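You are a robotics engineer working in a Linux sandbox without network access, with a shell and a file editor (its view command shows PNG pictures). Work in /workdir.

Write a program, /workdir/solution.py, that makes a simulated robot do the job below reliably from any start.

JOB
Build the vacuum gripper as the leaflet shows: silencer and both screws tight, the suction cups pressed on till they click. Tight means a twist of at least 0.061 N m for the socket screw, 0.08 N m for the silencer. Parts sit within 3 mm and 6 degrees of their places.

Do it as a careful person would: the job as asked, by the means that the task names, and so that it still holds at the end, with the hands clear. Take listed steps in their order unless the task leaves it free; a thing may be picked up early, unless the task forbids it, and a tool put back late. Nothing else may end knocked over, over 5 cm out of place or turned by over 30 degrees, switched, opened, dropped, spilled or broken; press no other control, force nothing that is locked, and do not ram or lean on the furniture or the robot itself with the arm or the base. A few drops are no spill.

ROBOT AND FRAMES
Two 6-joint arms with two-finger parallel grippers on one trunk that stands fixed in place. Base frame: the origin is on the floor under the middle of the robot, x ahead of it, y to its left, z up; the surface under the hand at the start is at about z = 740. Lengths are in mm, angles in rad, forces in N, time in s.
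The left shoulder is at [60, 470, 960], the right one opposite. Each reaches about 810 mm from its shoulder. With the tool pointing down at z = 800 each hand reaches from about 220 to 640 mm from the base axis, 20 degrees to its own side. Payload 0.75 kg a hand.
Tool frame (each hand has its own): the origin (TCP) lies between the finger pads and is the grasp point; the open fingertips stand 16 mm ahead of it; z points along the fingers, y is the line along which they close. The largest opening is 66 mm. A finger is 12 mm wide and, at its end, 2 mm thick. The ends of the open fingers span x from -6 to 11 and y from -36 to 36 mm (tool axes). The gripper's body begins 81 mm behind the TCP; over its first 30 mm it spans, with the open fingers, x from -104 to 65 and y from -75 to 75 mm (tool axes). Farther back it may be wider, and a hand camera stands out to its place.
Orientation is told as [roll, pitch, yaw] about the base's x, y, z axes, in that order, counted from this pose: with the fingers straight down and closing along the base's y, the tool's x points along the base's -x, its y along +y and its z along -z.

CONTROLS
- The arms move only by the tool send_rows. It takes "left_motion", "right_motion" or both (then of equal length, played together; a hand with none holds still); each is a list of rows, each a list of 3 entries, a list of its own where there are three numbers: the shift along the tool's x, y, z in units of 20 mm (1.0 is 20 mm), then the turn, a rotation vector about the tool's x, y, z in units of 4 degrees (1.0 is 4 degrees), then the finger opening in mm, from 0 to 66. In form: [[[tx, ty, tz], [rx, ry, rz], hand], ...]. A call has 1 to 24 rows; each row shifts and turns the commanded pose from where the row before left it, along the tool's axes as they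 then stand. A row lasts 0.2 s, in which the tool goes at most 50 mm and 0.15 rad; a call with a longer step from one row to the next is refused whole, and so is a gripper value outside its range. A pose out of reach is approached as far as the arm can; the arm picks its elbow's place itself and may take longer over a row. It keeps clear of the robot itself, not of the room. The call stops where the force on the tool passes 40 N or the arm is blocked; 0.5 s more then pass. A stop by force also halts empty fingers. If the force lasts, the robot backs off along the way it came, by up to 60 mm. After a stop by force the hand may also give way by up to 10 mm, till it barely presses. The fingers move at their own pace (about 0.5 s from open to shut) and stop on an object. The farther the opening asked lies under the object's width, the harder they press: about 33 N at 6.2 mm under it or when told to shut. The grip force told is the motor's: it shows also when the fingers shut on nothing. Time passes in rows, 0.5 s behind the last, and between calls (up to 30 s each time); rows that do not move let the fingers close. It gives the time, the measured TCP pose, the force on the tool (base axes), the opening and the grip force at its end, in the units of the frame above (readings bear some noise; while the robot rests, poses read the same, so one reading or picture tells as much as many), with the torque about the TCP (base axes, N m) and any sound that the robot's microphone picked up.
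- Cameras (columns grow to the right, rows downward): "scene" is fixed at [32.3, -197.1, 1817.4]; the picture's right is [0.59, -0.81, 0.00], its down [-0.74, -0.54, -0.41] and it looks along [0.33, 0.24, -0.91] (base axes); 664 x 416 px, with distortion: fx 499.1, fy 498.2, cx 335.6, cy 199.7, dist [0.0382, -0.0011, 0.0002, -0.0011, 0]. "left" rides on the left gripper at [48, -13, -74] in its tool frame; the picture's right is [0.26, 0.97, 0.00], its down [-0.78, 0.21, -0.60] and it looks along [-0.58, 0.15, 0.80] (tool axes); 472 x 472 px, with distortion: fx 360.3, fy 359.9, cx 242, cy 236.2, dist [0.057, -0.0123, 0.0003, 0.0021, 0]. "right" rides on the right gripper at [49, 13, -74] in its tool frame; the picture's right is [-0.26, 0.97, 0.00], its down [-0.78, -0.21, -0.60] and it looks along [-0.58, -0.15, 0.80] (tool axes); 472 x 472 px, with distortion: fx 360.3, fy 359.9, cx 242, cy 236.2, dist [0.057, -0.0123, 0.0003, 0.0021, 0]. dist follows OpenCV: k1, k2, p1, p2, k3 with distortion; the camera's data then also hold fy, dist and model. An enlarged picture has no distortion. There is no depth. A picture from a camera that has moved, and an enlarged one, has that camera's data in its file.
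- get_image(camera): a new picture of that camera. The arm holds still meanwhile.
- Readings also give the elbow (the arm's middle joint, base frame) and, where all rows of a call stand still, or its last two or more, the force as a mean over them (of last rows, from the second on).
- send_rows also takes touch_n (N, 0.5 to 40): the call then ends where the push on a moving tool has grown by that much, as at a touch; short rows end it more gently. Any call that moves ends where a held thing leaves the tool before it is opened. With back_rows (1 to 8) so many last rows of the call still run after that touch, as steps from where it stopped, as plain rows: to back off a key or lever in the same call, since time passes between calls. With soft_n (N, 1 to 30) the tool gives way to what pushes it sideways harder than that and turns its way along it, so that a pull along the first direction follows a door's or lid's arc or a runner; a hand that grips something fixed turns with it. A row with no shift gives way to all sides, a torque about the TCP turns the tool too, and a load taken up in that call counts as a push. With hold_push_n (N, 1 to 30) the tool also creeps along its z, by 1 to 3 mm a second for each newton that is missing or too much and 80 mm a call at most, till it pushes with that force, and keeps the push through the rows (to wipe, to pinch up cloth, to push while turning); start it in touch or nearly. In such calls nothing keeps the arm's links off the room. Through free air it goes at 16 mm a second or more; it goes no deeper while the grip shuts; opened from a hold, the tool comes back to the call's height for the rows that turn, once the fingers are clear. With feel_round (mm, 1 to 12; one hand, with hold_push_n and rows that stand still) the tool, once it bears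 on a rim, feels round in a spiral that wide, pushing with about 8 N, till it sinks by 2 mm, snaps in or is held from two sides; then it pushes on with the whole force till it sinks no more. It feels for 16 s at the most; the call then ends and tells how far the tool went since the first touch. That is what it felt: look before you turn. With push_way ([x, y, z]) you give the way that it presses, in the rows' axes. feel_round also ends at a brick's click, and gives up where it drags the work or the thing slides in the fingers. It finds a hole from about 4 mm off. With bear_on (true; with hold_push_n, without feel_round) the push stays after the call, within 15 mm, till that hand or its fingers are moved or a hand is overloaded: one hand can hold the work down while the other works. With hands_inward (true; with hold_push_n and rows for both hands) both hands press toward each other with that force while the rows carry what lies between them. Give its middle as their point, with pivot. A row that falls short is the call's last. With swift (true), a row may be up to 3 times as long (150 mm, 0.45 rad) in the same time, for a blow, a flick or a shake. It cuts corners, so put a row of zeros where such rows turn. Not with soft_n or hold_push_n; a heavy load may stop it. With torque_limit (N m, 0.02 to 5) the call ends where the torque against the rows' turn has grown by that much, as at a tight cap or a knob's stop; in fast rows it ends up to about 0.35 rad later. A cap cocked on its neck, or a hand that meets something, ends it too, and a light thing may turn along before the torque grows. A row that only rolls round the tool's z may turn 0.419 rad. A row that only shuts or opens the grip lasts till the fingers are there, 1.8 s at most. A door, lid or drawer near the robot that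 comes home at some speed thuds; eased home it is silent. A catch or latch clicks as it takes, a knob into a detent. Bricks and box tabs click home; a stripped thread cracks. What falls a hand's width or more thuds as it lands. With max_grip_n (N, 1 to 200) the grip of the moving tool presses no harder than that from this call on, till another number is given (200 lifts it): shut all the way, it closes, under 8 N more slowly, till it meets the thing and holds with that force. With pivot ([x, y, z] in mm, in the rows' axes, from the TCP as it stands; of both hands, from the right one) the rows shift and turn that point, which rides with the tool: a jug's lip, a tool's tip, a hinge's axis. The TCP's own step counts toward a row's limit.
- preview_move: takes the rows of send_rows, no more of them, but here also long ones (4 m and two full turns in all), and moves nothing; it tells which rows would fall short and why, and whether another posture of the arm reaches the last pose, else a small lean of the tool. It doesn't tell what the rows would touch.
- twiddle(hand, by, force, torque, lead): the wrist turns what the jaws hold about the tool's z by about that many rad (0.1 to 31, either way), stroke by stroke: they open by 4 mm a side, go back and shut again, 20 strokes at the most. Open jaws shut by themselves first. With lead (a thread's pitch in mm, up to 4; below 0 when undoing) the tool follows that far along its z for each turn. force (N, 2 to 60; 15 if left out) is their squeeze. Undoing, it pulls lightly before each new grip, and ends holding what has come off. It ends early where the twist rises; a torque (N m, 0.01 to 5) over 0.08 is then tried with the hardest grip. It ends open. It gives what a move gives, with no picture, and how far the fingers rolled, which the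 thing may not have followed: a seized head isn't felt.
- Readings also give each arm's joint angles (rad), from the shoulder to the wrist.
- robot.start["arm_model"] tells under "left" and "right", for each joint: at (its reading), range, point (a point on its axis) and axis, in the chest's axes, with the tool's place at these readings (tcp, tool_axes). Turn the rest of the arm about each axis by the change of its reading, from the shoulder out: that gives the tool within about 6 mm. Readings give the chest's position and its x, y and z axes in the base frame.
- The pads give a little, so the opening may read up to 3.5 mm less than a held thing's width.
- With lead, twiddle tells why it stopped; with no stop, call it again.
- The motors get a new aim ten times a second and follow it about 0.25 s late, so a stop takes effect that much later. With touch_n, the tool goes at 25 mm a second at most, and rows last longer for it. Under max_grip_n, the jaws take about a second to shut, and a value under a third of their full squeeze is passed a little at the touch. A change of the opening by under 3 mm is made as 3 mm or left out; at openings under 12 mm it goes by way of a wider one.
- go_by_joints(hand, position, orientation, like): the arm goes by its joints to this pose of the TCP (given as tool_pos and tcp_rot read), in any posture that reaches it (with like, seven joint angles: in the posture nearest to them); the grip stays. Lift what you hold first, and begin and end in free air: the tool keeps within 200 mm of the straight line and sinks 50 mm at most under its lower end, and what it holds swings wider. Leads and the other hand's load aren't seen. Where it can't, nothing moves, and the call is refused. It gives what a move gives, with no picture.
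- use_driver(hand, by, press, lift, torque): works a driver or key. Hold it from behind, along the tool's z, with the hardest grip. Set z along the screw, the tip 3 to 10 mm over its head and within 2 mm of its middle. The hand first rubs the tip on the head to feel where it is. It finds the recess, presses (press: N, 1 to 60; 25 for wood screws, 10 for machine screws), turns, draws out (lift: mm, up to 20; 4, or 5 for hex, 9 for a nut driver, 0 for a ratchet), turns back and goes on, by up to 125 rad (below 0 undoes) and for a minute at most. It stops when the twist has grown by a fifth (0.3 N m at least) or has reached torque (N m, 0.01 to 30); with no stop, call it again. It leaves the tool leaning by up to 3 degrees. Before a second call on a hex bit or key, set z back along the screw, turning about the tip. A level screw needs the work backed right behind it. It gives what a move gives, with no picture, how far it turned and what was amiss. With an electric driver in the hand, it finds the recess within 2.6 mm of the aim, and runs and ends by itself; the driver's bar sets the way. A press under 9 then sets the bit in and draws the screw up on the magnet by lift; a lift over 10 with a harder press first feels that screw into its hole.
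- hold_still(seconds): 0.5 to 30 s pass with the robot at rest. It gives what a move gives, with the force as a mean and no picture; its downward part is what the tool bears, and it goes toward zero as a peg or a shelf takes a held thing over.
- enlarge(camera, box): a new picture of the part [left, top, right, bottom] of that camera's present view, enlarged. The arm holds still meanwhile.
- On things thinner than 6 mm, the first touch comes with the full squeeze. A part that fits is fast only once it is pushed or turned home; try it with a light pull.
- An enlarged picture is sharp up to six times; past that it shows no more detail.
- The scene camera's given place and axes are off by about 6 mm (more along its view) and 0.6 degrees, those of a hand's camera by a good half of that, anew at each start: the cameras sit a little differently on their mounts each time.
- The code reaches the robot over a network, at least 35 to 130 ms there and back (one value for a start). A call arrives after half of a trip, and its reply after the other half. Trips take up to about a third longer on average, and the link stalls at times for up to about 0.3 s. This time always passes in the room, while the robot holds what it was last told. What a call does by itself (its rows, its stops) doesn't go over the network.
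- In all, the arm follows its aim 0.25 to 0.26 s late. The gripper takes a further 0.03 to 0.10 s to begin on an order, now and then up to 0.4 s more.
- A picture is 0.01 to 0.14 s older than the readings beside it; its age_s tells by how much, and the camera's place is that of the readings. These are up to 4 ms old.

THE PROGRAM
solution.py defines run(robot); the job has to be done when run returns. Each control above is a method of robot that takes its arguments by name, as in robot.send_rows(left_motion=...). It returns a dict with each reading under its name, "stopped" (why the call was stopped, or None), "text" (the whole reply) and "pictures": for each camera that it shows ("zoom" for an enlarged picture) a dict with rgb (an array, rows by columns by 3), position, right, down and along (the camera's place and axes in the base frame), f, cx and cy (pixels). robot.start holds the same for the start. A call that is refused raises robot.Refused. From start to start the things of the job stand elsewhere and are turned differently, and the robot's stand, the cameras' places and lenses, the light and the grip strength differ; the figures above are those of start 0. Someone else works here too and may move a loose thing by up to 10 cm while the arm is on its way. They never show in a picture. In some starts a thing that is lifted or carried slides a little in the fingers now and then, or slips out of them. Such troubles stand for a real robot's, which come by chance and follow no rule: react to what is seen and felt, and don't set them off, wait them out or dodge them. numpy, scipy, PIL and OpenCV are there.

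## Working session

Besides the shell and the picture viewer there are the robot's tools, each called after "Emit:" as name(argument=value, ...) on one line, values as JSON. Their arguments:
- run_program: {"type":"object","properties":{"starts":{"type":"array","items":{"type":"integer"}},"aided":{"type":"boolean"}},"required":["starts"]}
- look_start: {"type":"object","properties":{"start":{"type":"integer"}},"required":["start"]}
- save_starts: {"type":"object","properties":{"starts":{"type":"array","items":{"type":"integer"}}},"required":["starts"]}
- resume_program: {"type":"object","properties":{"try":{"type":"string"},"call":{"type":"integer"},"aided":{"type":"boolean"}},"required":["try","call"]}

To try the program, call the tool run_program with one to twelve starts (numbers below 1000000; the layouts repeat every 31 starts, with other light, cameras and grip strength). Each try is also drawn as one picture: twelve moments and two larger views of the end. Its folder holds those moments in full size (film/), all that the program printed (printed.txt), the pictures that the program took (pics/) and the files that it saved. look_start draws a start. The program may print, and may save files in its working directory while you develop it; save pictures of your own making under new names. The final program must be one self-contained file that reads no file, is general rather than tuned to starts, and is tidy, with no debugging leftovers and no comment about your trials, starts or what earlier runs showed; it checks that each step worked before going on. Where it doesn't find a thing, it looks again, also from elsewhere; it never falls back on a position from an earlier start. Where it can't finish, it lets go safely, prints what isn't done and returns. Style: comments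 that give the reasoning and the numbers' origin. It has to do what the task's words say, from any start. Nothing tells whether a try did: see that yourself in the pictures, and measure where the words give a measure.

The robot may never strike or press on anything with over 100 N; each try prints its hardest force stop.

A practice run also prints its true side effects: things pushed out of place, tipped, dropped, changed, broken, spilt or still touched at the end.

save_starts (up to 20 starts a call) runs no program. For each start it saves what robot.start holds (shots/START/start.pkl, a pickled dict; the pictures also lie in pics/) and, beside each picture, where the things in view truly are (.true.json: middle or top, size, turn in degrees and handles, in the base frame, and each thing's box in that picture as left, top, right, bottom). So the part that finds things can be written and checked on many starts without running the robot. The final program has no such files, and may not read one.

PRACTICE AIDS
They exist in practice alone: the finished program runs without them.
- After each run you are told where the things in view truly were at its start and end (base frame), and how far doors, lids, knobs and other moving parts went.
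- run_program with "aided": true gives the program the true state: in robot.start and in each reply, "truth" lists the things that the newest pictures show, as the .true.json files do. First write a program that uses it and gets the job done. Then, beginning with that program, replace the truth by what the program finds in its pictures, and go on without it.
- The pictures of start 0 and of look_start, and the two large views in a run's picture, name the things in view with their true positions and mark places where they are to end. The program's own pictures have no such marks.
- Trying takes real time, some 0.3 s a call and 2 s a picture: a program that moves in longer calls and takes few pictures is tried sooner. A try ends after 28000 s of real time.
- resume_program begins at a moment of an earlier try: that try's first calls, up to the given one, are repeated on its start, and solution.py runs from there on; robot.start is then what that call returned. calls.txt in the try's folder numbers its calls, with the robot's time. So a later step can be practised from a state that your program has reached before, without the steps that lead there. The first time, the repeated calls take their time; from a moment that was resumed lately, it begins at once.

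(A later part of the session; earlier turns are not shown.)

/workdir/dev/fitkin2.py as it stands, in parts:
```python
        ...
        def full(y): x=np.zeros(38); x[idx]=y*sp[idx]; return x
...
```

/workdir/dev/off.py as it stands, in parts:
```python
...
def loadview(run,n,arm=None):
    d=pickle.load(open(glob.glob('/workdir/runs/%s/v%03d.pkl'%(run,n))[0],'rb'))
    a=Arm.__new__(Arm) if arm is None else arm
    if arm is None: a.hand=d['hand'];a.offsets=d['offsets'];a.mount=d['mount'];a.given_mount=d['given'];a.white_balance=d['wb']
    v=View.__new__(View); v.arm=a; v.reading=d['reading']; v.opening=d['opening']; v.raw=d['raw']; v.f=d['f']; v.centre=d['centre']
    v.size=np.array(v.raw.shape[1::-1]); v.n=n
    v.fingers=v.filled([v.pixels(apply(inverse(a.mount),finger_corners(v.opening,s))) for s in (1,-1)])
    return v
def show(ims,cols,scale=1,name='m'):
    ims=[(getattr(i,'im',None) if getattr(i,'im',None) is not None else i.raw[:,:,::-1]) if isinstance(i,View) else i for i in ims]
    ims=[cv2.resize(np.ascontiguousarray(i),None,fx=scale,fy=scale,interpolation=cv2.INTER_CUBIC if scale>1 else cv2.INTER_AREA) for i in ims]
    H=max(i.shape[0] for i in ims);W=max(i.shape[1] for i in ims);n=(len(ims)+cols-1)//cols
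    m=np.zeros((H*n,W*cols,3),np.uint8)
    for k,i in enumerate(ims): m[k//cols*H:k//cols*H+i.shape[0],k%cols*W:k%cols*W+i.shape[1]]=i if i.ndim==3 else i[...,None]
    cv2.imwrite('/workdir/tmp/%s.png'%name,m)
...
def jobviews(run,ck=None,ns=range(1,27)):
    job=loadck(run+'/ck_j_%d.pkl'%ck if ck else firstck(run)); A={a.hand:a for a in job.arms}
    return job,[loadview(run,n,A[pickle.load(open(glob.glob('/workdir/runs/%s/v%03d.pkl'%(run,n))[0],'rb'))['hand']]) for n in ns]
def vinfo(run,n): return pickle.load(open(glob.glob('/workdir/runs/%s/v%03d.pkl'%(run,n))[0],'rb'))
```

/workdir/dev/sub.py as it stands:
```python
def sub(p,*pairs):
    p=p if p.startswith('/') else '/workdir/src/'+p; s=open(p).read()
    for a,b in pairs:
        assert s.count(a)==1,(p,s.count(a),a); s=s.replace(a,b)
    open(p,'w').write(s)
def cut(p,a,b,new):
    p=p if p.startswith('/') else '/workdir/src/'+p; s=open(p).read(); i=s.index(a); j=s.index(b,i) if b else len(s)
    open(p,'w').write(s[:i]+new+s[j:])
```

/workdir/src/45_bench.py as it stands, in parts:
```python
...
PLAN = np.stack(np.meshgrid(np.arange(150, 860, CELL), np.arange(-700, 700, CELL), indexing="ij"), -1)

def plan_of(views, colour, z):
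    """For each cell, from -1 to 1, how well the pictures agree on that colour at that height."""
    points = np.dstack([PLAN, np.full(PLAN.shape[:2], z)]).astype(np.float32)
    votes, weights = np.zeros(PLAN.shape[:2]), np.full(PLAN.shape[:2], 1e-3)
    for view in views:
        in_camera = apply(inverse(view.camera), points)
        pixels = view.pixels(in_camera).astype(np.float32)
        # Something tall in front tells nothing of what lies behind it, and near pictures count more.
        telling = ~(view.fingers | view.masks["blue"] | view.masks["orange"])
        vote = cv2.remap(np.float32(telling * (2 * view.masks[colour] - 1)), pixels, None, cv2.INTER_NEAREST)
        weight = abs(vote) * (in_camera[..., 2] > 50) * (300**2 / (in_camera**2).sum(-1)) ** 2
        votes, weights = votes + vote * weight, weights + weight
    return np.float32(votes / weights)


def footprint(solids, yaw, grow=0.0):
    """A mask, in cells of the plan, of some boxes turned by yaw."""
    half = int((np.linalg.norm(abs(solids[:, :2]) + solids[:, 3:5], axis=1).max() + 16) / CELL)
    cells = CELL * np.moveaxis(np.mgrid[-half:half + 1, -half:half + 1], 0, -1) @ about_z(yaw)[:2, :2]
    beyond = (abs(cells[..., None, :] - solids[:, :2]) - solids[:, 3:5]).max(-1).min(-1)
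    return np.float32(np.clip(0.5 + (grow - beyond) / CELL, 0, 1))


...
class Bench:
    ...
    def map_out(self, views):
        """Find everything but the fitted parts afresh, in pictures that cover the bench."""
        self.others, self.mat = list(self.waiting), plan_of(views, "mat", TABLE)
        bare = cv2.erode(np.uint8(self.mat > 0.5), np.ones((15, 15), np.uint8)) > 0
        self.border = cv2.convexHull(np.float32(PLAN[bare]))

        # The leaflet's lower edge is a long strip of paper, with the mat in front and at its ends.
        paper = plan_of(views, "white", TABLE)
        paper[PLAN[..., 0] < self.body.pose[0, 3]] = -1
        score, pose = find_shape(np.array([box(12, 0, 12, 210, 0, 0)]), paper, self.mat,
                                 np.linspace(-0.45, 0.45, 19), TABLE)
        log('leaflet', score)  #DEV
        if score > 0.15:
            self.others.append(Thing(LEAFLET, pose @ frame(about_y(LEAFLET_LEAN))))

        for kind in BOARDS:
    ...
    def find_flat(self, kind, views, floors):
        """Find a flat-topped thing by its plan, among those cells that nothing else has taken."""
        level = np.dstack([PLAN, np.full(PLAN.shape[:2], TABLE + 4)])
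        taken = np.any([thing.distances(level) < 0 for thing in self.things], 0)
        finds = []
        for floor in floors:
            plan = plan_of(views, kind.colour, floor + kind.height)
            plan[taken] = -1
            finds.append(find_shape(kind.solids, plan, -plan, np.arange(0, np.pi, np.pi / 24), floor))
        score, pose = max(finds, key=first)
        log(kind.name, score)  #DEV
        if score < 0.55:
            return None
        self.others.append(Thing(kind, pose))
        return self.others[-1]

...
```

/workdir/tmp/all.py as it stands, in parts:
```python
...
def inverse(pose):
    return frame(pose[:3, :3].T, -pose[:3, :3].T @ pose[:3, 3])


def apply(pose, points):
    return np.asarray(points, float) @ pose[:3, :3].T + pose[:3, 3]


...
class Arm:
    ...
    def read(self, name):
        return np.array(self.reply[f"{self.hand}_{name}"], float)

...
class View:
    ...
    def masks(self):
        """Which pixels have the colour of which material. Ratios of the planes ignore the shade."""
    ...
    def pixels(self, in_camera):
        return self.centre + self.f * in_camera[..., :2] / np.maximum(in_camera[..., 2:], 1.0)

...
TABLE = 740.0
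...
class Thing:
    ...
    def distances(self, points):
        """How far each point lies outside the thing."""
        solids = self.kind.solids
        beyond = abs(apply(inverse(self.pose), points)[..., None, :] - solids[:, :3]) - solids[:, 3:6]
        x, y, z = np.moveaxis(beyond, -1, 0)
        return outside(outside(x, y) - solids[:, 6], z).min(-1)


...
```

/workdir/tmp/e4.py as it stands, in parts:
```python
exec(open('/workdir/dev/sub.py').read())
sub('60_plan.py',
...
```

```bash
cd /workdir; cat src/30_vision.py
```

```text
# ---------------------------------------------------------------------------------------------
# Pictures, and fitting known shapes to their edges
# ---------------------------------------------------------------------------------------------

TIP = 16.0          # the fingertips stand this far ahead of the TCP
TIP_X = (-1.7, 8.3)  # a fingertip's edge; its middle lies beside the tool's axis
FLARE = 0.376       # a finger widens by this much to each side for each mm from its tip
SPLAY = 0.105       # and its inner face falls back by this much


def finger_corners(opening, side):
    """The corners of a hull around one finger, in the tool's axes."""
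    corners = []
    for z, spread, inner, outer in ((TIP, 0, 0, 1), (-42, 22, 5, 24), (-53, 27, 5, 25),
                                    (-60, 25, 5, 25), (-74, 17, 6, 25)):
        corners += [(x, side * (opening / 2 + y), z)
                    for x in (TIP_X[0] - spread, TIP_X[1] + spread) for y in (inner, outer)]
    return np.array(corners)


class View:
    """An undistorted picture from a hand, with the readings that place its camera."""

    def __init__(self, picture, arm):
        self.arm, self.reading, self.opening = arm, arm.reading, arm.opening
        self.raw = picture["rgb"]
        self.f, self.centre = picture["f"], np.array([picture["cx"], picture["cy"]])
        self.size = np.array(self.raw.shape[1::-1])
        fingers = [self.pixels(apply(inverse(arm.mount), finger_corners(self.opening, side)))
                   for side in (1, -1)]
        self.fingers = self.filled(fingers)
        trace_view(self)  #DEV

    @property
    def tool(self):
        return forward(self.arm.hand, self.reading + self.arm.offsets)

    @property
    def camera(self):
        return self.tool @ self.arm.mount

    def colours(self, blur=0.8):
        """The red, green and blue planes without the camera's colour cast."""
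        rgb = cv2.GaussianBlur(self.raw.astype(np.float32), (0, 0), blur)
        return np.moveaxis(rgb * self.arm.white_balance, 2, 0)

    def masks(self):
        """Which pixels have the colour of which material. Ratios of the planes ignore the shade."""
        red, green, blue = self.colours() + 1
        r, b = np.log(red / green), np.log(blue / green)
        masks = {"mat": (abs(r + 0.27) < 0.1) & (abs(b + 0.17) < 0.1),
                 "wood": (abs(r - 0.09) < 0.1) & (abs(b + 0.38) < 0.15),
                 "white": (abs(r + 0.04) < 0.1) & (abs(b + 0.11) < 0.09) & (green > 55),
                 "grey": (abs(r + 0.06) < 0.1) & (abs(b) < 0.1),
                 "brass": (abs(r - 0.17) < 0.28) & (b < -0.62),
                 "orange": (r > 0.55) & (r + b < -0.05),
                 "red": (r > 0.5) & (r + b > 0.1),
                 "blue": (r < -0.2) & (b > 0.15)}
        masks["steel"] = masks["grey"] | masks["white"]
        lit = (red + green > 45) & ~self.fingers
        return {name: mask & lit for name, mask in masks.items()}

    def pixels(self, in_camera):
        return self.centre + self.f * in_camera[..., :2] / np.maximum(in_camera[..., 2:], 1.0)

    def project(self, points):
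        return self.pixels(apply(inverse(self.camera), points))

    def on_level(self, pixels, z):
        """Where the rays through these pixels meet the height z."""
        camera = self.camera
        slopes = (np.asarray(pixels, float) - self.centre) / self.f
        rays = np.concatenate([slopes, np.ones_like(slopes[..., :1])], -1) @ camera[:3, :3].T
        return camera[:3, 3] + rays * (z - camera[2, 3]) / np.minimum(rays[..., 2:], -1e-3)

    def filled(self, hulls):
        """A mask of the convex hulls of some sets of pixels."""
        mask = np.zeros(self.raw.shape[:2], np.uint8)
        for pixels in hulls:
            hull = cv2.convexHull(np.round(np.clip(pixels, -4000, 4000) * 8).astype(np.int32))
            cv2.fillConvexPoly(mask, hull, 1, shift=3)
        return mask > 0

    def at(self, plane, pixels):
        column, row = np.moveaxis(np.clip(np.round(pixels), 0, self.size - 1).astype(int), -1, 0)
        return plane[row, column]

    def shows(self, pixels, hidden=None):
        inside = ((pixels > 2) & (pixels < self.size - 3)).all(-1)
        return inside & ~self.at(self.fingers if hidden is None else hidden, pixels)


def grown(mask, by):
    size = 2 * int(round(by)) + 1
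    disc = cv2.getStructuringElement(cv2.MORPH_ELLIPSE, (size, size))
    return cv2.dilate(mask.astype(np.uint8), disc) > 0


# An outline is an array of samples along a thing's edges. Each holds a point, the edge's direction
# there, and the direction in which the thing's colour ends.

def straight_edge(a, b, outward, count):
    a, b = np.array(a, float), np.array(b, float)
    return np.array([[a + (b - a) * (i + 0.5) / count, unit(b - a), outward] for i in range(count)])


def round_edge(middle, radius, count, hole=False):
    angles = np.arange(count) * 2 * np.pi / count
    out = np.c_[np.cos(angles), np.sin(angles), np.zeros(count)]
    return np.stack([np.array(middle) + radius * out, np.cross(UP, out), -out if hole else out], 1)


def outline_in(view, outline, to_camera):
    """An outline's pixels, and its outward normals in the picture."""
    points = outline[:, 0]
    pixels, along, outward = (view.pixels(apply(to_camera, points + 0.1 * step))
                              for step in (0, outline[:, 1], outline[:, 2]))
    normals = unit((along - pixels)[:, ::-1] * [1, -1])
    return pixels, normals * np.sign((normals * (outward - pixels)).sum(1, keepdims=True))


def contrast(inner, outer):
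    """A real plane is brighter on a thing than beside it; a complex one is merely different."""
    return abs(inner - outer) if np.iscomplexobj(inner) else inner - outer


def steepest_fall(plane, pixels, normals, reach):
    """For each pixel, where within reach along its normal the plane falls most, and how steeply."""
    steps = np.arange(-reach - 1, reach + 1.01, 0.5)
    spots = pixels[:, None] + steps[:, None] * normals[:, None]
    values = ndimage.map_coordinates(plane, [spots[..., 1], spots[..., 0]], order=1, mode="nearest")
    fall = contrast(values[:, :-2], values[:, 2:])
    best = np.clip(fall.argmax(1), 1, fall.shape[1] - 2)
    before, peak, after = (fall[np.arange(len(fall)), best + i] for i in (-1, 0, 1))
    # A parabola through the three samples at the peak places the edge between samples.
    offset = steps[best + 1] + 0.25 * (before - after) / np.minimum(before - 2 * peak + after, -1e-6)
    is_peak = (peak >= before) & (peak >= after)
    return pixels + np.where(is_peak, offset, 0)[:, None] * normals, peak * is_peak


class Fit:
    """The parameters that best lay a thing's outlines on the edges in one or more pictures.

    sights(x) lists for each picture (view, plane, hidden, the thing's pose in the camera's axes).
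    outline(pose) gives the edges seen at that pose. spread says how far from 0 each parameter is
    likely to be. The edges are sought within each of the reaches (mm at the thing) in turn.
    """

    def __init__(self, sights, outline, spread, reaches, start=None, faintest=3.0):
        spread = np.array(spread, float)
        self.x = np.zeros(len(spread)) if start is None else np.array(start, float)
        for reach in reaches:
            found, expected = [], 0
            for view, plane, hidden, pose in sights(self.x):
                edges = outline(pose)
                pixels, normals = outline_in(view, edges, pose)
                in_pixels = max(reach * view.f / length(apply(pose, edges[:, 0].mean(0))), 1.5)
                spots, fall = steepest_fall(plane, pixels, normals, round(2 * in_pixels) / 2)
                shown = view.shows(pixels, hidden)
                good = shown & view.shows(spots, hidden) & (fall > faintest)
                found.append((edges[good, 0], spots[good], normals[good] / (in_pixels / 3)))
                expected += shown.sum()
            weights = 1.0
            for _ in range(4):
                misses = self.misses(sights, found, self.x)
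                weights = 1 / (1 + misses**2)  # edges of other things soon count for nothing
                slopes = np.array([self.misses(sights, found, self.x + step) - misses
                                   for step in np.diag(spread) * 1e-4]).T * 1e4
                normal = slopes.T * weights @ slopes + np.eye(len(spread))
                self.x -= spread * np.linalg.solve(normal, slopes.T * weights @ misses + self.x / spread)
        self.count = int((weights > 0.4).sum())
        self.share = self.count / max(expected, 1)
        self.covariance = np.linalg.inv(normal) * np.outer(spread, spread)
        trace_fit(self, sights, outline)  #DEV

    @staticmethod
    def misses(sights, found, x):
        return np.concatenate([((view.pixels(apply(pose, points)) - spots) * normals).sum(1)
                               for (view, _, _, pose), (points, spots, normals)
                               in zip(sights(x), found)])


def best_shift(view, plane, hidden, outline, to_camera, reach, axes=((1, 0, 0), (0, 1, 0))):
    """Shift a pose along two axes to where the outline meets the most contrast."""
    _, normals = outline_in(view, outline, to_camera)
    points = apply(to_camera, outline[:, 0])
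    steps = np.linspace(-reach, reach, 25)
    shifts = np.stack(np.meshgrid(steps, steps), -1).reshape(-1, 2) @ np.array(axes)
    pixels = view.pixels(points + shifts[:, None])
    gap = max((steps[1] - steps[0]) * view.f / points[:, 2].mean(), 1.5) * normals
    inner, outer = pixels - gap, pixels + gap
    # No single edge may count for much, however strong it is.
    votes = np.clip(contrast(view.at(plane, inner), view.at(plane, outer)), -22, 22)
    score = (votes * (view.shows(inner, hidden) & view.shows(outer, hidden))).sum(1)
    return shifted(to_camera, shifts[score.argmax()])


def fingertips_in_camera(views):
    """Where the point between the fingertips lies in the camera's axes.

    The views must be whole pictures with open fingers. In the brightest of them, pixel by pixel,
    only the fingers are still dark.
    """
    view = views[0]
    plane = -np.clip(np.max([v.colours().mean(0) for v in views], 0), 45, 130)
    edges = []
    for side in (1, -1):
        y = view.opening / 2 - 0.1

        def flank(x, y, x_slope, y_slope, outward):
            ends = [(x + x_slope * d, side * (y + y_slope * d), TIP - d) for d in (2, 24)]
            return straight_edge(*ends, outward, 14)

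        edges += [straight_edge((TIP_X[0] + 1, side * y, TIP), (TIP_X[1] - 1, side * y, TIP), UP, 8),
                  flank(TIP_X[0], y, -FLARE, SPLAY, (-1, 0, 0)),
                  flank(TIP_X[1], y + 0.9, 0.21, 0.3, (1, 0, 1))]
    edges = np.concatenate(edges)
    nothing = np.zeros_like(view.fingers)
    start = best_shift(view, plane, nothing, edges, inverse(view.arm.given_mount), 10)
    fit = Fit(lambda x: [(view, plane, nothing, shifted(start, x))], lambda _: edges,
              [4, 4, 4], (3, 2, 1, 0.5))
    return apply(shifted(start, fit.x), (0, 0, TIP)) if fit.share > 0.6 else None
```

```bash
cd /workdir; python3 - <<'E'
exec(open('/workdir/dev/off.py').read())
ims=[]
for r,n0 in ((125,85),(130,57),(154,64)):
    run='033_start%d'%r
    for n in range(n0,n0+26):
        T=[t for t in vinfo(run,n).get('truth',[]) or [] if t['name']=='keeper']
        if T: print(r,n,T[0]); break
    ims+=[loadview(run,n) for n in (n0+2,n0+3,n0+8,n0+9)]
show(ims,4,0.8)
E
```

```text
125 85 {'name': 'keeper', 'centre': [541.0, 369.0, 755.0], 'size': [130.0, 94.0, 8.0], 'yaw': -152.0, 'tilt': 10, 'foot_top_z': [740.0, 770.0]}
130 57 {'name': 'keeper', 'centre': [423.0, -29.0, 831.0], 'size': [130.0, 94.0, 8.0], 'yaw': -70.0, 'tilt': 32, 'foot_top_z': [802.0, 860.0]}
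154 64 {'name': 'keeper', 'centre': [545.0, 150.0, 809.0], 'size': [130.0, 94.0, 8.0], 'yaw': -90.0, 'tilt': 0, 'foot_top_z': [805.0, 813.0]}
```

View /workdir/tmp/m.png

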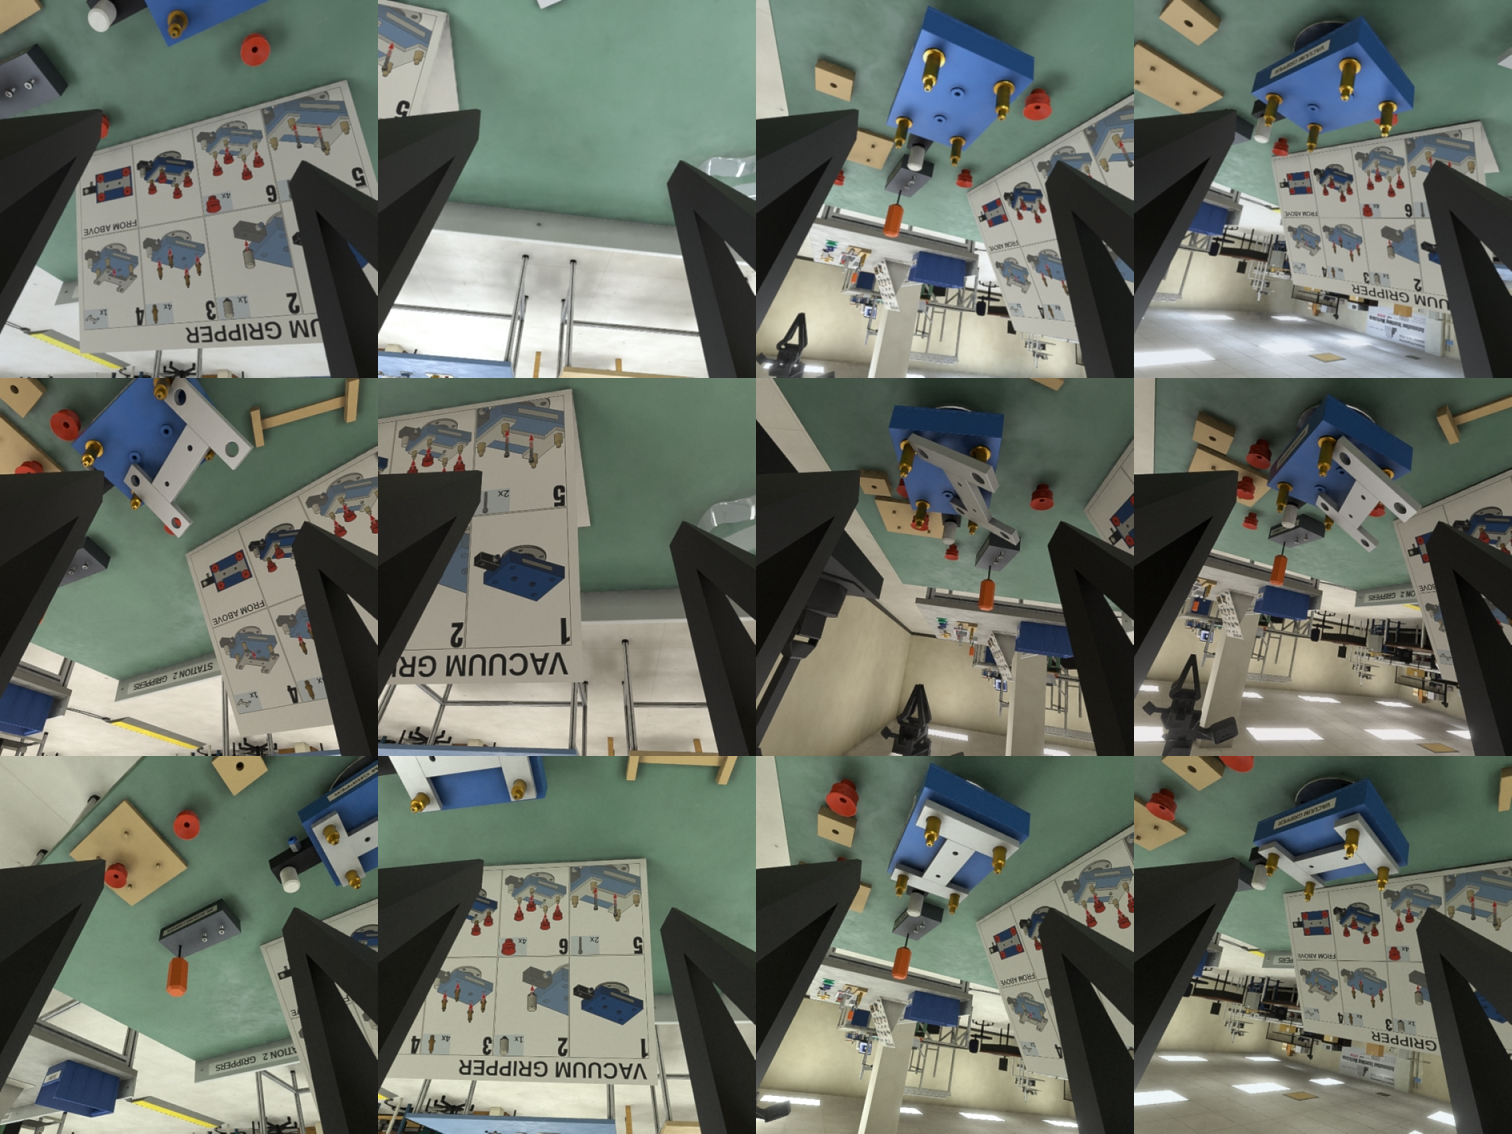

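```bash
cd /workdir; grep -A14 "MOVE keeper" runs/033_start154/log.txt | cut -c1-200; sed -n 388,402p runs/033_start154/calls.txt | cut -c1-150; grep -B3 -h "left the tool" runs/0{28,29,30,31,32}*/log.txt | cut -c1-170; cat src/20_arm.py | sed -n 1,239p
```

```text
[387 604s v61] MOVE keeper left [598. 372. 756.] -> [549. 151. 808.]  w 30 cost 2.9 pick 16/548 [0.3 1.2 1.4] put 16/556 [0.3 1.1 2. ]
[391 610s v63] sight [-1.71 -0.17 -2.38] [-0.6   0.49 -2.25 -0.  ] 194 1.00 0.94 [594. 370. 756.] t0 y-99.0
[396 616s v63] at grasp [-0.15  0.94 -0.32]
[397 618s v63] width 29.3 33.1 [-0.22 -0.06 -0.37]
[399 623s v63]   > send_ro l 16  [549.1, 153.9, 880.4] F [-0.3, 0.0, 1.6] Tz -0.03 w 0.0 25.2 {'stopped': 'stopped in row 16 (left hand): the held thing left the tool; the commanded pose is now the me
[399 623s v63] PUT BACK stopped in row 16 (left hand): the held thing left the tool; the commanded pose is now the measured one
[399 623s v63] TROUBLE stopped in row 16 (left hand): the held thing left the tool; the commanded pose is now the measured one
[401 626s v63] checkpoint j
[456 699s v89] leaflet 0.34561342
[456 699s v89] peg board 0.78768814
[456 699s v89] stem board 0.733292
[456 699s v89] silencer block 0.7477224
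[456 699s v89] screw block 0.855409
[456 699s v89] keeper 0.34503978
[456 699s v89]   candidate suction cup [430.2  121.02 753.6 ] 1.0 0.9738956389149555
388 609.5 s send_rows
389 610.5 s send_rows
390 610.5 s enlarge
391 610.6 s enlarge
392 611.6 s send_rows
393 613.4 s send_rows
394 614.4 s send_rows
395 615.6 s send_rows
396 616.5 s send_rows
397 617.5 s send_rows
398 619.5 s send_rows
399 623.4 s send_rows
400 624.5 s send_rows
401 626.5 s send_rows
402 630.4 s send_rows
[264 401s v57] sight [-0.23 -0.16 -1.01] [-0.05 -0.71 -0.93 -0.01] 151 1.00 0.95 [409. 168. 756.] t0 y-86.0
[267 405s v57] at grasp [-0.44  0.45 -0.24]
[268 406s v57] width 25.4 29.8 [-1.09  0.08 -0.87]
[270 410s v57]   > send_ro l 17  [371.0, 215.5, 902.3] F [0.1, 0.4, 0.1] Tz 0.05 w 0.0 22.6 {'stopped': 'stopped in row 4 (left hand): the held thing left the tool; the c
[270 410s v57] TROUBLE stopped in row 4 (left hand): the held thing left the tool; the commanded pose is now the measured one
--
[233 356s v50] sight [ 0.12  1.17 -0.01] [-1.59 -0.4  -3.93  0.01] 170 0.96 0.96 [401. 245. 748.] t98 y123.0
[238 362s v50] at grasp [0.94 0.83 0.43]
[239 363s v50] width 11.0 28.8 [1.02 1.46 0.67]
[240 365s v50]   > send_ro l 7  [420.3, 252.8, 807.1] F [-1.6, 0.5, -0.4] Tz 0.05 w 0.0 22.0 {'stopped': 'stopped in row 6 (left hand): the held thing left the tool; the 
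[240 365s v50] TROUBLE stopped in row 6 (left hand): the held thing left the tool; the commanded pose is now the measured one
--
[141 213s v33]   stroke 2.8 [0.05] idle 0.043 w 17.6 [-2.6  1.7 -4.6] 
[147 221s v33] hover [-0.43  0.27  3.68]
[150 224s v33]   took [1.98 0.74 6.1 ] 17.8
[151 227s v33]   > send_ro r 6  [532.7, -157.1, 829.0] F [-5.9, -2.9, -0.5] Tz 0.02 w 0.0 26.2 {'stopped': 'stopped in row 6 (right hand): the held thing left the tool; t
--
[605 834s v75]   stroke 6.3 [0.09 0.03 0.04 0.04 0.07 0.13 0.09 0.14 0.13] idle 0.000 w 6.8 [-1.8  0.6  1.8] [ 495. -124.  799.] t0 y172.0
[609 838s v75] hover [-0.38 -0.73  4.26]
[612 841s v75]   took [ 2.14  1.12 -0.76] 7.0
[620 848s v75]   > send_ro r 1  [489.4, -126.7, 828.8] F [-1.2, -1.1, 4.3] Tz 0.0 w 0.0 26.3 {'stopped': 'stopped in row 1 (right hand): the held thing left the tool; the
--
[388 652s v66] sight [-1.07 -0.26 -0.03] [ 1.38  0.03 -5.38  0.  ] 18 0.55 1.00 [ 593. -130.  763.] t0 y-93.0
[391 656s v66] at grasp [-0.35 -0.08  0.25]
[392 657s v66] width 6.9 32.0 [-0.22  0.83  0.48]
[393 658s v66]   > send_ro r 7  [581.4, -132.6, 819.9] F [-0.9, -0.9, -0.1] Tz 0.01 w 0.0 25.0 {'stopped': 'stopped in row 5 (right hand): the held thing left the tool; t
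[393 658s v66] PUT BACK stopped in row 5 (right hand): the held thing left the tool; the commanded pose is now the measured one
[393 658s v66] TROUBLE stopped in row 5 (right hand): the held thing left the tool; the commanded pose is now the measured one
--
[442 613s v69]   took [ 0.07 -0.23 -0.88] 7.3
[452 620s v70]   stroke 6.4 [ 0.05  0.04  0.03 -0.03  0.01  0.07  0.09  0.1   0.16] idle 0.000 w 6.3 [-0.1  0.4  1.6] [445. -26. 799.] t0 y-2.0
[455 624s v70]   took [-0.55 -0.25 -1.98] 6.6
[457 626s v70]   > send_ro r 1  [449.3, -29.1, 833.5] F [3.4, 3.9, 0.8] Tz -0.04 w 0.0 20.3 {'stopped': 'stopped in row 1 (right hand): the held thing left the tool; the 
--
[251 387s v54] sight [-0.51  1.65  1.25] [-0.32  0.73  1.95  0.01] 167 0.99 0.96 []
[254 392s v54] at grasp [0.25 0.4  0.01]
[255 393s v54] width 29.3 33.0 [ 0.46  0.38 -0.08]
[257 398s v54]   > send_ro l 17  [405.2, 102.0, 924.0] F [1.5, -2.9, 1.8] Tz 0.03 w 0.0 25.9 {'stopped': 'stopped in row 13 (left hand): the held thing left the tool; the
[257 398s v54] PUT BACK stopped in row 13 (left hand): the held thing left the tool; the commanded pose is now the measured one
[257 398s v54] TROUBLE stopped in row 13 (left hand): the held thing left the tool; the commanded pose is now the measured one
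--
[293 458s v60] sight [ 0.15 -0.14 -0.71] [ 0.45  0.06 -0.26  0.01] 153 1.00 0.89 []
[296 463s v60] at grasp [ 0.18 -0.14 -0.59]
[297 464s v60] width 25.4 28.9 [ 0.1   0.95 -0.25]
[298 466s v60]   > send_ro l 7  [489.5, 209.5, 816.6] F [1.7, -1.8, 1.1] Tz 0.03 w 0.0 22.2 {'stopped': 'stopped in row 7 (left hand): the held thing left the tool; the c
[298 466s v60] PUT BACK stopped in row 7 (left hand): the held thing left the tool; the commanded pose is now the measured one
[298 466s v60] TROUBLE stopped in row 7 (left hand): the held thing left the tool; the commanded pose is now the measured one
--
[569 827s v76] hover [0.57 0.14 3.73]
[574 833s v76] hover [-0.48 -0.44  3.2 ]
[577 836s v76]   took [-2.55  0.28 -4.75] 6.4
[580 839s v76]   > send_ro l 1  [443.9, 16.0, 841.4] F [-0.2, 0.8, 1.0] Tz -0.01 w 0.0 24.9 {'stopped': 'stopped in row 1 (left hand): the held thing left the tool; the c
--
[493 725s v75]   stroke 6.3 [-0.02 -0.01 -0.01  0.07  0.1   0.11  0.12  0.13  0.14] idle 0.000 w 6.8 [-0.9  0.2  2. ] 
[498 731s v75] hover [-0.01  0.04  2.9 ]
[501 734s v75]   took [ 1.55  0.12 -1.61] 7.0
[505 737s v75]   > send_ro r 1  [544.2, -127.4, 836.0] F [0.0, 0.7, -1.2] Tz 0.02 w 0.0 23.6 {'stopped': 'stopped in row 1 (right hand): the held thing left the tool; the
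# ---------------------------------------------------------------------------------------------
# One arm: where it truly is, and how to move it in spite of its friction
# ---------------------------------------------------------------------------------------------

OPEN = 66.0
ROW_MM, ROW_RAD, ROLL_RAD, ROWS_PER_CALL = 48.0, 0.145, 0.41, 24  # inside the limits of send_rows
STIFFNESS = np.array([43, 265, 227, 78, 80, 10.4]) * 1000  # of the joints, in N mm / rad


class Stopped(Trouble):
    """A move was ended early: by a force, by the arm's limits, or by a part leaving the fingers."""


class Arm:
    def __init__(self, robot, hand):
        self.robot, self.hand = robot, hand
        self.reply = robot.start
        self.other = self           # the other arm, which shares each reply
        self.held = None            # the part in the fingers, with its pose in the tool's axes
        self.offsets = np.zeros(6)  # true joint angles minus their readings
        self.aim = forward(hand, self.reading + self.lead(self.reading, np.zeros(6)))
        self.way = np.zeros(6)      # the direction in which each joint was last driven
        self.grip = OPEN
        self.sounds = ""            # what has been heard during this arm's moves
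        self.white_balance = np.ones(3, np.float32)
        read = frame(Rotation.from_euler("xyz", self.read("tcp_rot")).as_matrix() @ TOOL_DOWN,
                     self.read("tool_pos"))
        self.given_mount = inverse(read) @ given_pose(robot.start["pictures"][hand])
        self.mount = self.given_mount  # the camera's true pose in the tool's axes

    def read(self, name):
        return np.array(self.reply[f"{self.hand}_{name}"], float)

    @property
    def reading(self):
        """The joint readings. They come in steps of 1.5 mrad; the TCP's reading refines them."""
        q = np.delete(self.read("joint angles"), 2)
        miss = self.read("tool_pos") - forward(self.hand, q)[:3, 3]
        return q + np.linalg.pinv(levers(self.hand, q)) @ miss

    @property
    def joints(self):
        return self.reading + self.offsets

    @property
    def pose(self):
        return forward(self.hand, self.joints)

    @property
    def opening(self):
        return float(self.read("grip_width"))

    @property
    def is_empty(self):
        return self.opening < 2.5  # the thinnest thing, a screw's shank, reads about 3.5

    @property
    def twist(self):
        """The torque in N m against a clockwise roll. It is the last joint's, with little friction."""
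        return -float(self.read("ft_torque") @ forward(self.hand, self.reading)[:3, 2])

    def lead(self, q, way):
        """How far each joint's command must lie ahead of the joint to drive it that way.

        A joint stays put until its spring beats its friction, and gravity bends the spring.
        At the shoulder both grow with the arm's overhang.
        """
        overhang = UPPER_ARM * np.sin(q[1] + ELBOW_CRANK)
        slack = np.array([2.4, 13.5 + 0.032 * overhang, 6.0, 2.0, 3.0, 2.5])
        sag = np.array([0.0, -0.07 * overhang, 3.0, 0.0, -15.0, 0.0])
        return (sag + slack * way) / 1000

    def row(self, start, end):
        step = inverse(start) @ end
        return [(step[:3, 3] / 20).tolist(), (np.degrees(turn_vector(step[:3, :3])) / 4).tolist(),
                float(self.grip)]

    def send(self, aims):
        """Command the given poses, a row for each, or more where the step is too long."""
        rows = []
        for aim in aims:
            step = inverse(self.aim) @ aim
            parts = int(max(length(step[:3, 3]) / ROW_MM,
                            length(turn_vector(step[:3, :3])) / ROW_RAD)) + 1
            poses = [between(self.aim, aim, i / parts) for i in range(parts + 1)]
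            rows += [self.row(a, b) for a, b in zip(poses, poses[1:])]
            self.aim = aim
        self.play(rows)

    def play(self, rows):
        for first in range(0, len(rows), ROWS_PER_CALL):
            motion = {f"{self.hand}_motion": rows[first:first + ROWS_PER_CALL]}
            try:
                self.reply = self.other.reply = self.robot.send_rows(**motion)
            except self.robot.Refused as refusal:
                raise Trouble(f"a move was refused: {refusal}") from refusal
            self.sounds += str(self.reply.get("heard") or "")
            if self.reply["stopped"]:
                self.aim, self.way = forward(self.hand, self.reading), np.zeros(6)
                raise Stopped(self.reply["stopped"])
            if any("out of reach" in key for key in self.reply):
                # A row that falls short ends the call.
                wanted = self.aim
                self.anchor(False)
                if length((wanted - self.aim)[:3, 3]) > 12 or abs(wanted - self.aim)[:3, :3].max() > 0.08:
                    raise Stopped("the arm could not follow")
                break
        trace_send(self)  #DEV

    def anchor(self, moved):
        """Infer the commanded pose, from which rows count, but which the robot does not tell.

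        In the open, a joint that has just moved trails its command by the lead, and none by more.
        """
        q = self.reading
        ahead = np.clip(backward(self.hand, self.aim) - q, self.lead(q, -1), self.lead(q, 1))
        self.aim = forward(self.hand, q + np.where(moved, self.lead(q, self.way), ahead))

    def bend(self, q, force):
        """How far past its place each joint is commanded so that the tool bears down with a force.

        A command that merely lay deeper would also push sideways, most of all with a leaning hand.
        """
        return -force * levers(self.hand, q + self.offsets)[2] / STIFFNESS

    def follow(self, path, rest=0, force=0.0):
        """Drive the joints through true angles, a row for each, with the friction made good."""
        start = last = self.reading
        aims = []
        for index, q in enumerate(np.array(path) - self.offsets):
            way = np.where(abs(q - last) > 3e-4, np.sign(q - last), self.way)
            if index == 0 and (way[1:3] != self.way[1:3]).any():
                # Take up the big joints' slack first, or the small ones would set off alone.
                aims.append(last + self.lead(last, way) + self.bend(last, force))
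            aims.append(q + self.lead(q, way) + self.bend(q, force))
            self.way, last = way, q
        self.send([forward(self.hand, aim) for aim in aims + aims[-1:] * rest])
        if not force:
            self.anchor(abs(self.reading - start) > 2e-3)

    def line(self, target, pace=14.0):
        """Go straight to a true pose, by at most pace mm a row."""
        start = self.pose
        step = inverse(start) @ target
        rows = max(length(step[:3, 3]) / pace, length(turn_vector(step[:3, :3])) / 0.12)
        path = [backward(self.hand, between(start, target, share)) for share in eased(rows)]
        self.follow(path, rest=1)

    def swing(self, *legs, rest=1):
        """Go by the joints through lists of true poses, slowing down at the end of each list."""
        path = [self.joints]
        for leg in legs:
            angles = joint_path(self.hand, path[-1], leg)
            poses = [forward(self.hand, q) for q in angles]
            steps = [inverse(a) @ b for a, b in zip(poses[:1] + poses, poses)]
            rows = np.cumsum([max(length(step[:3, 3]) / 44, length(turn_vector(step[:3, :3])) / 0.135)
                              for step in steps])
            path += [[np.interp(share * rows[-1], rows, joint) for joint in angles.T]
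                     for share in eased(rows[-1])]
        self.follow(path[1:], rest)

    def settle(self, target, sideways, upward):
        """Bring the fingertips, or the held part's foot, that near to their place at a true pose."""
        spot = self.held.pose[:3, 3] if self.held else UP * TIP

        def misses(q):
            pose = forward(self.hand, q)
            return np.r_[(apply(pose, spot) - apply(target, spot)) / (sideways, sideways, upward),
                         turn_vector(target[:3, :3].T @ pose[:3, :3]) / 0.03]

        # Each move lands nearly 1 mm off by chance, so with every try a little less will do.
        for allowed in np.linspace(1.2, 3.0, 10):
            q, miss = self.joints, misses(self.joints)
            if length(miss) < allowed or self.read("contact_force")[2] > 9:
                return  # there, or borne by something
            slopes = np.array([misses(q + step) - miss for step in np.eye(6) * 1e-4]).T * 1e4
            # Turning a big joint back through its slack lands about 1 mm off, so it may sit out.
            steps = [-np.linalg.pinv(slopes * (1, upper, elbow, 1, 1, 1)) @ miss
                     for upper in (0, 1) for elbow in (0, 1)]
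            step = min(steps, key=lambda step: length(miss + slopes @ step) ** 2
                       + (step * self.way < -3e-4) @ (0, 0.8, 0.4, 0, 0, 0))
            self.follow([q + step * min(0.85, 0.08 / (length(step) + 1e-9))], rest=1)

    def press(self, pose, force, rows=3):
        """Go to a true pose, and bear down with a force on whatever is there."""
        q = backward(self.hand, pose)
        self.way = np.sign(np.round(backward(self.hand, raised(pose, -np.sign(force))) - q, 4))
        start, q = backward(self.hand, self.aim), q - self.offsets
        end = q + self.lead(q, self.way) + self.bend(q, force)
        self.send([forward(self.hand, aim) for aim in np.linspace(start, end, rows + 1)[1:]])

    def relax(self):
        """Take the strain off the joints, which would otherwise creep on."""
        self.press(self.pose, 0, rows=2)

        self.grip = opening
        self.send([self.aim])

    def roll(self, angle):
        """Turn the last joint alone, which may go faster than the others."""
        steps = int(abs(angle) / ROLL_RAD) + 1
        self.aim = self.aim @ frame(about_z(angle))
        self.play([self.row(frame(), frame(about_z(angle / steps)))] * steps)

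    def look(self, point=None, radius=None):
        """A picture, enlarged to a ball around a point if one is given."""
        lens = self.robot.start["pictures"][self.hand]
        height, width = lens["rgb"].shape[:2]
        box = np.array([0, 0, width, height])
        if point is not None:
            x, y, depth = apply(inverse(self.pose @ self.mount), point)
            half = np.clip(lens["f"] * radius / depth, width / 12, min(width, height) / 2)
            middle = np.array([lens["cx"], lens["cy"]]) + lens["f"] * np.array([x, y]) / depth
            middle = np.clip(middle, half, np.array([width, height]) - half)
            box = np.r_[middle - half, middle + half]
        reply = self.robot.enlarge(camera=self.hand, box=[int(round(v)) for v in box])
        return View(reply["pictures"]["zoom"], self)


def joint_path(hand, start, poses):
    """Joint angles that go evenly from pose to pose. Such a path never leaves the arm's reach."""
    stops = [start] + [backward(hand, pose) for pose in poses]
    return np.concatenate([np.linspace(a, b, 9) for a, b in zip(stops, stops[1:])])


def eased(rows):
    """Shares of a way that takes that many full rows, with a gentle start and end."""
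    if rows < 0.25:
        return [1.0]
    steps = np.array([0.5] * int(rows > 0.85) + [1.0] * int(np.ceil(max(rows - 1.35, 0))) + [0.6, 0.25])
    return np.cumsum(steps) / steps.sum()


def given_pose(picture):
    axes = np.array([picture["right"], picture["down"], picture["along"]]).T
    return frame(Rotation.from_matrix(axes).as_matrix(), picture["position"])
```

```bash
cd /workdir; cat > tmp/e.py <<'E'
exec(open('/workdir/dev/sub.py').read())
cut('45_bench.py','def plan_of(','def footprint(','''def plan_at(z):
    return np.dstack([PLAN, np.full(PLAN.shape[:2], z)])


def agreement(views, colour, points):
    """For each of a table of points, from -1 to 1, how well the pictures agree on that colour there."""
    votes, weights = 0.0, 1e-3
    for view in views:
        in_camera = apply(inverse(view.camera), points)
        # Something tall in front tells nothing of what lies behind it, and near pictures count more.
        telling = ~(view.fingers | view.masks["blue"] | view.masks["orange"])
        vote = cv2.remap(np.float32(telling * (2 * view.masks[colour] - 1)),
                         np.float32(view.pixels(in_camera)), None, cv2.INTER_NEAREST)
        weight = abs(vote) * (in_camera[..., 2] > 50) * (300**2 / (in_camera**2).sum(-1)) ** 2
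        votes, weights = votes + vote * weight, weights + weight
    return np.float32(votes / weights)


''')
sub('45_bench.py',
('plan_of(views, "mat", TABLE)','agreement(views, "mat", plan_at(TABLE))'),
('plan_of(views, "white", TABLE)','agreement(views, "white", plan_at(TABLE))'),
('''        level = np.dstack([PLAN, np.full(PLAN.shape[:2], TABLE + 4)])
        taken = np.any([thing.distances(level) < 0 for thing in self.things], 0)
''','''        taken = np.any([thing.distances(plan_at(TABLE + 4)) < 0 for thing in self.things], 0)
'''),
('plan_of(views, kind.colour, floor + kind.height)','agreement(views, kind.colour, plan_at(floor + kind.height))'))
E
python3 tmp/e.py; grep -n "plan_of" src/*.py dev/*.py; cat > tmp/t42.py <<'E'
exec(open('/workdir/dev/off.py').read())
ims=[]
for r,ck,n0 in ((125,378,85),(130,318,57),(154,456,64)):
    run='033_start%d'%r; job,V=jobviews(run,ck,range(n0,n0+26)); b=job.bench
    for z in (760,830):
        t0=time.time(); p=agreement(V,'grey',plan_at(z)); print(time.time()-t0)
        ims.append(np.uint8((p+1)*127)[::-1,::-1])
show(ims,2,1)
E
OMP_NUM_THREADS=1 python3 tmp/t42.py
```

```text
0.38030099868774414
0.2729816436767578
0.3471498489379883
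0.26470088958740234
0.3538694381713867
0.2684950828552246
```

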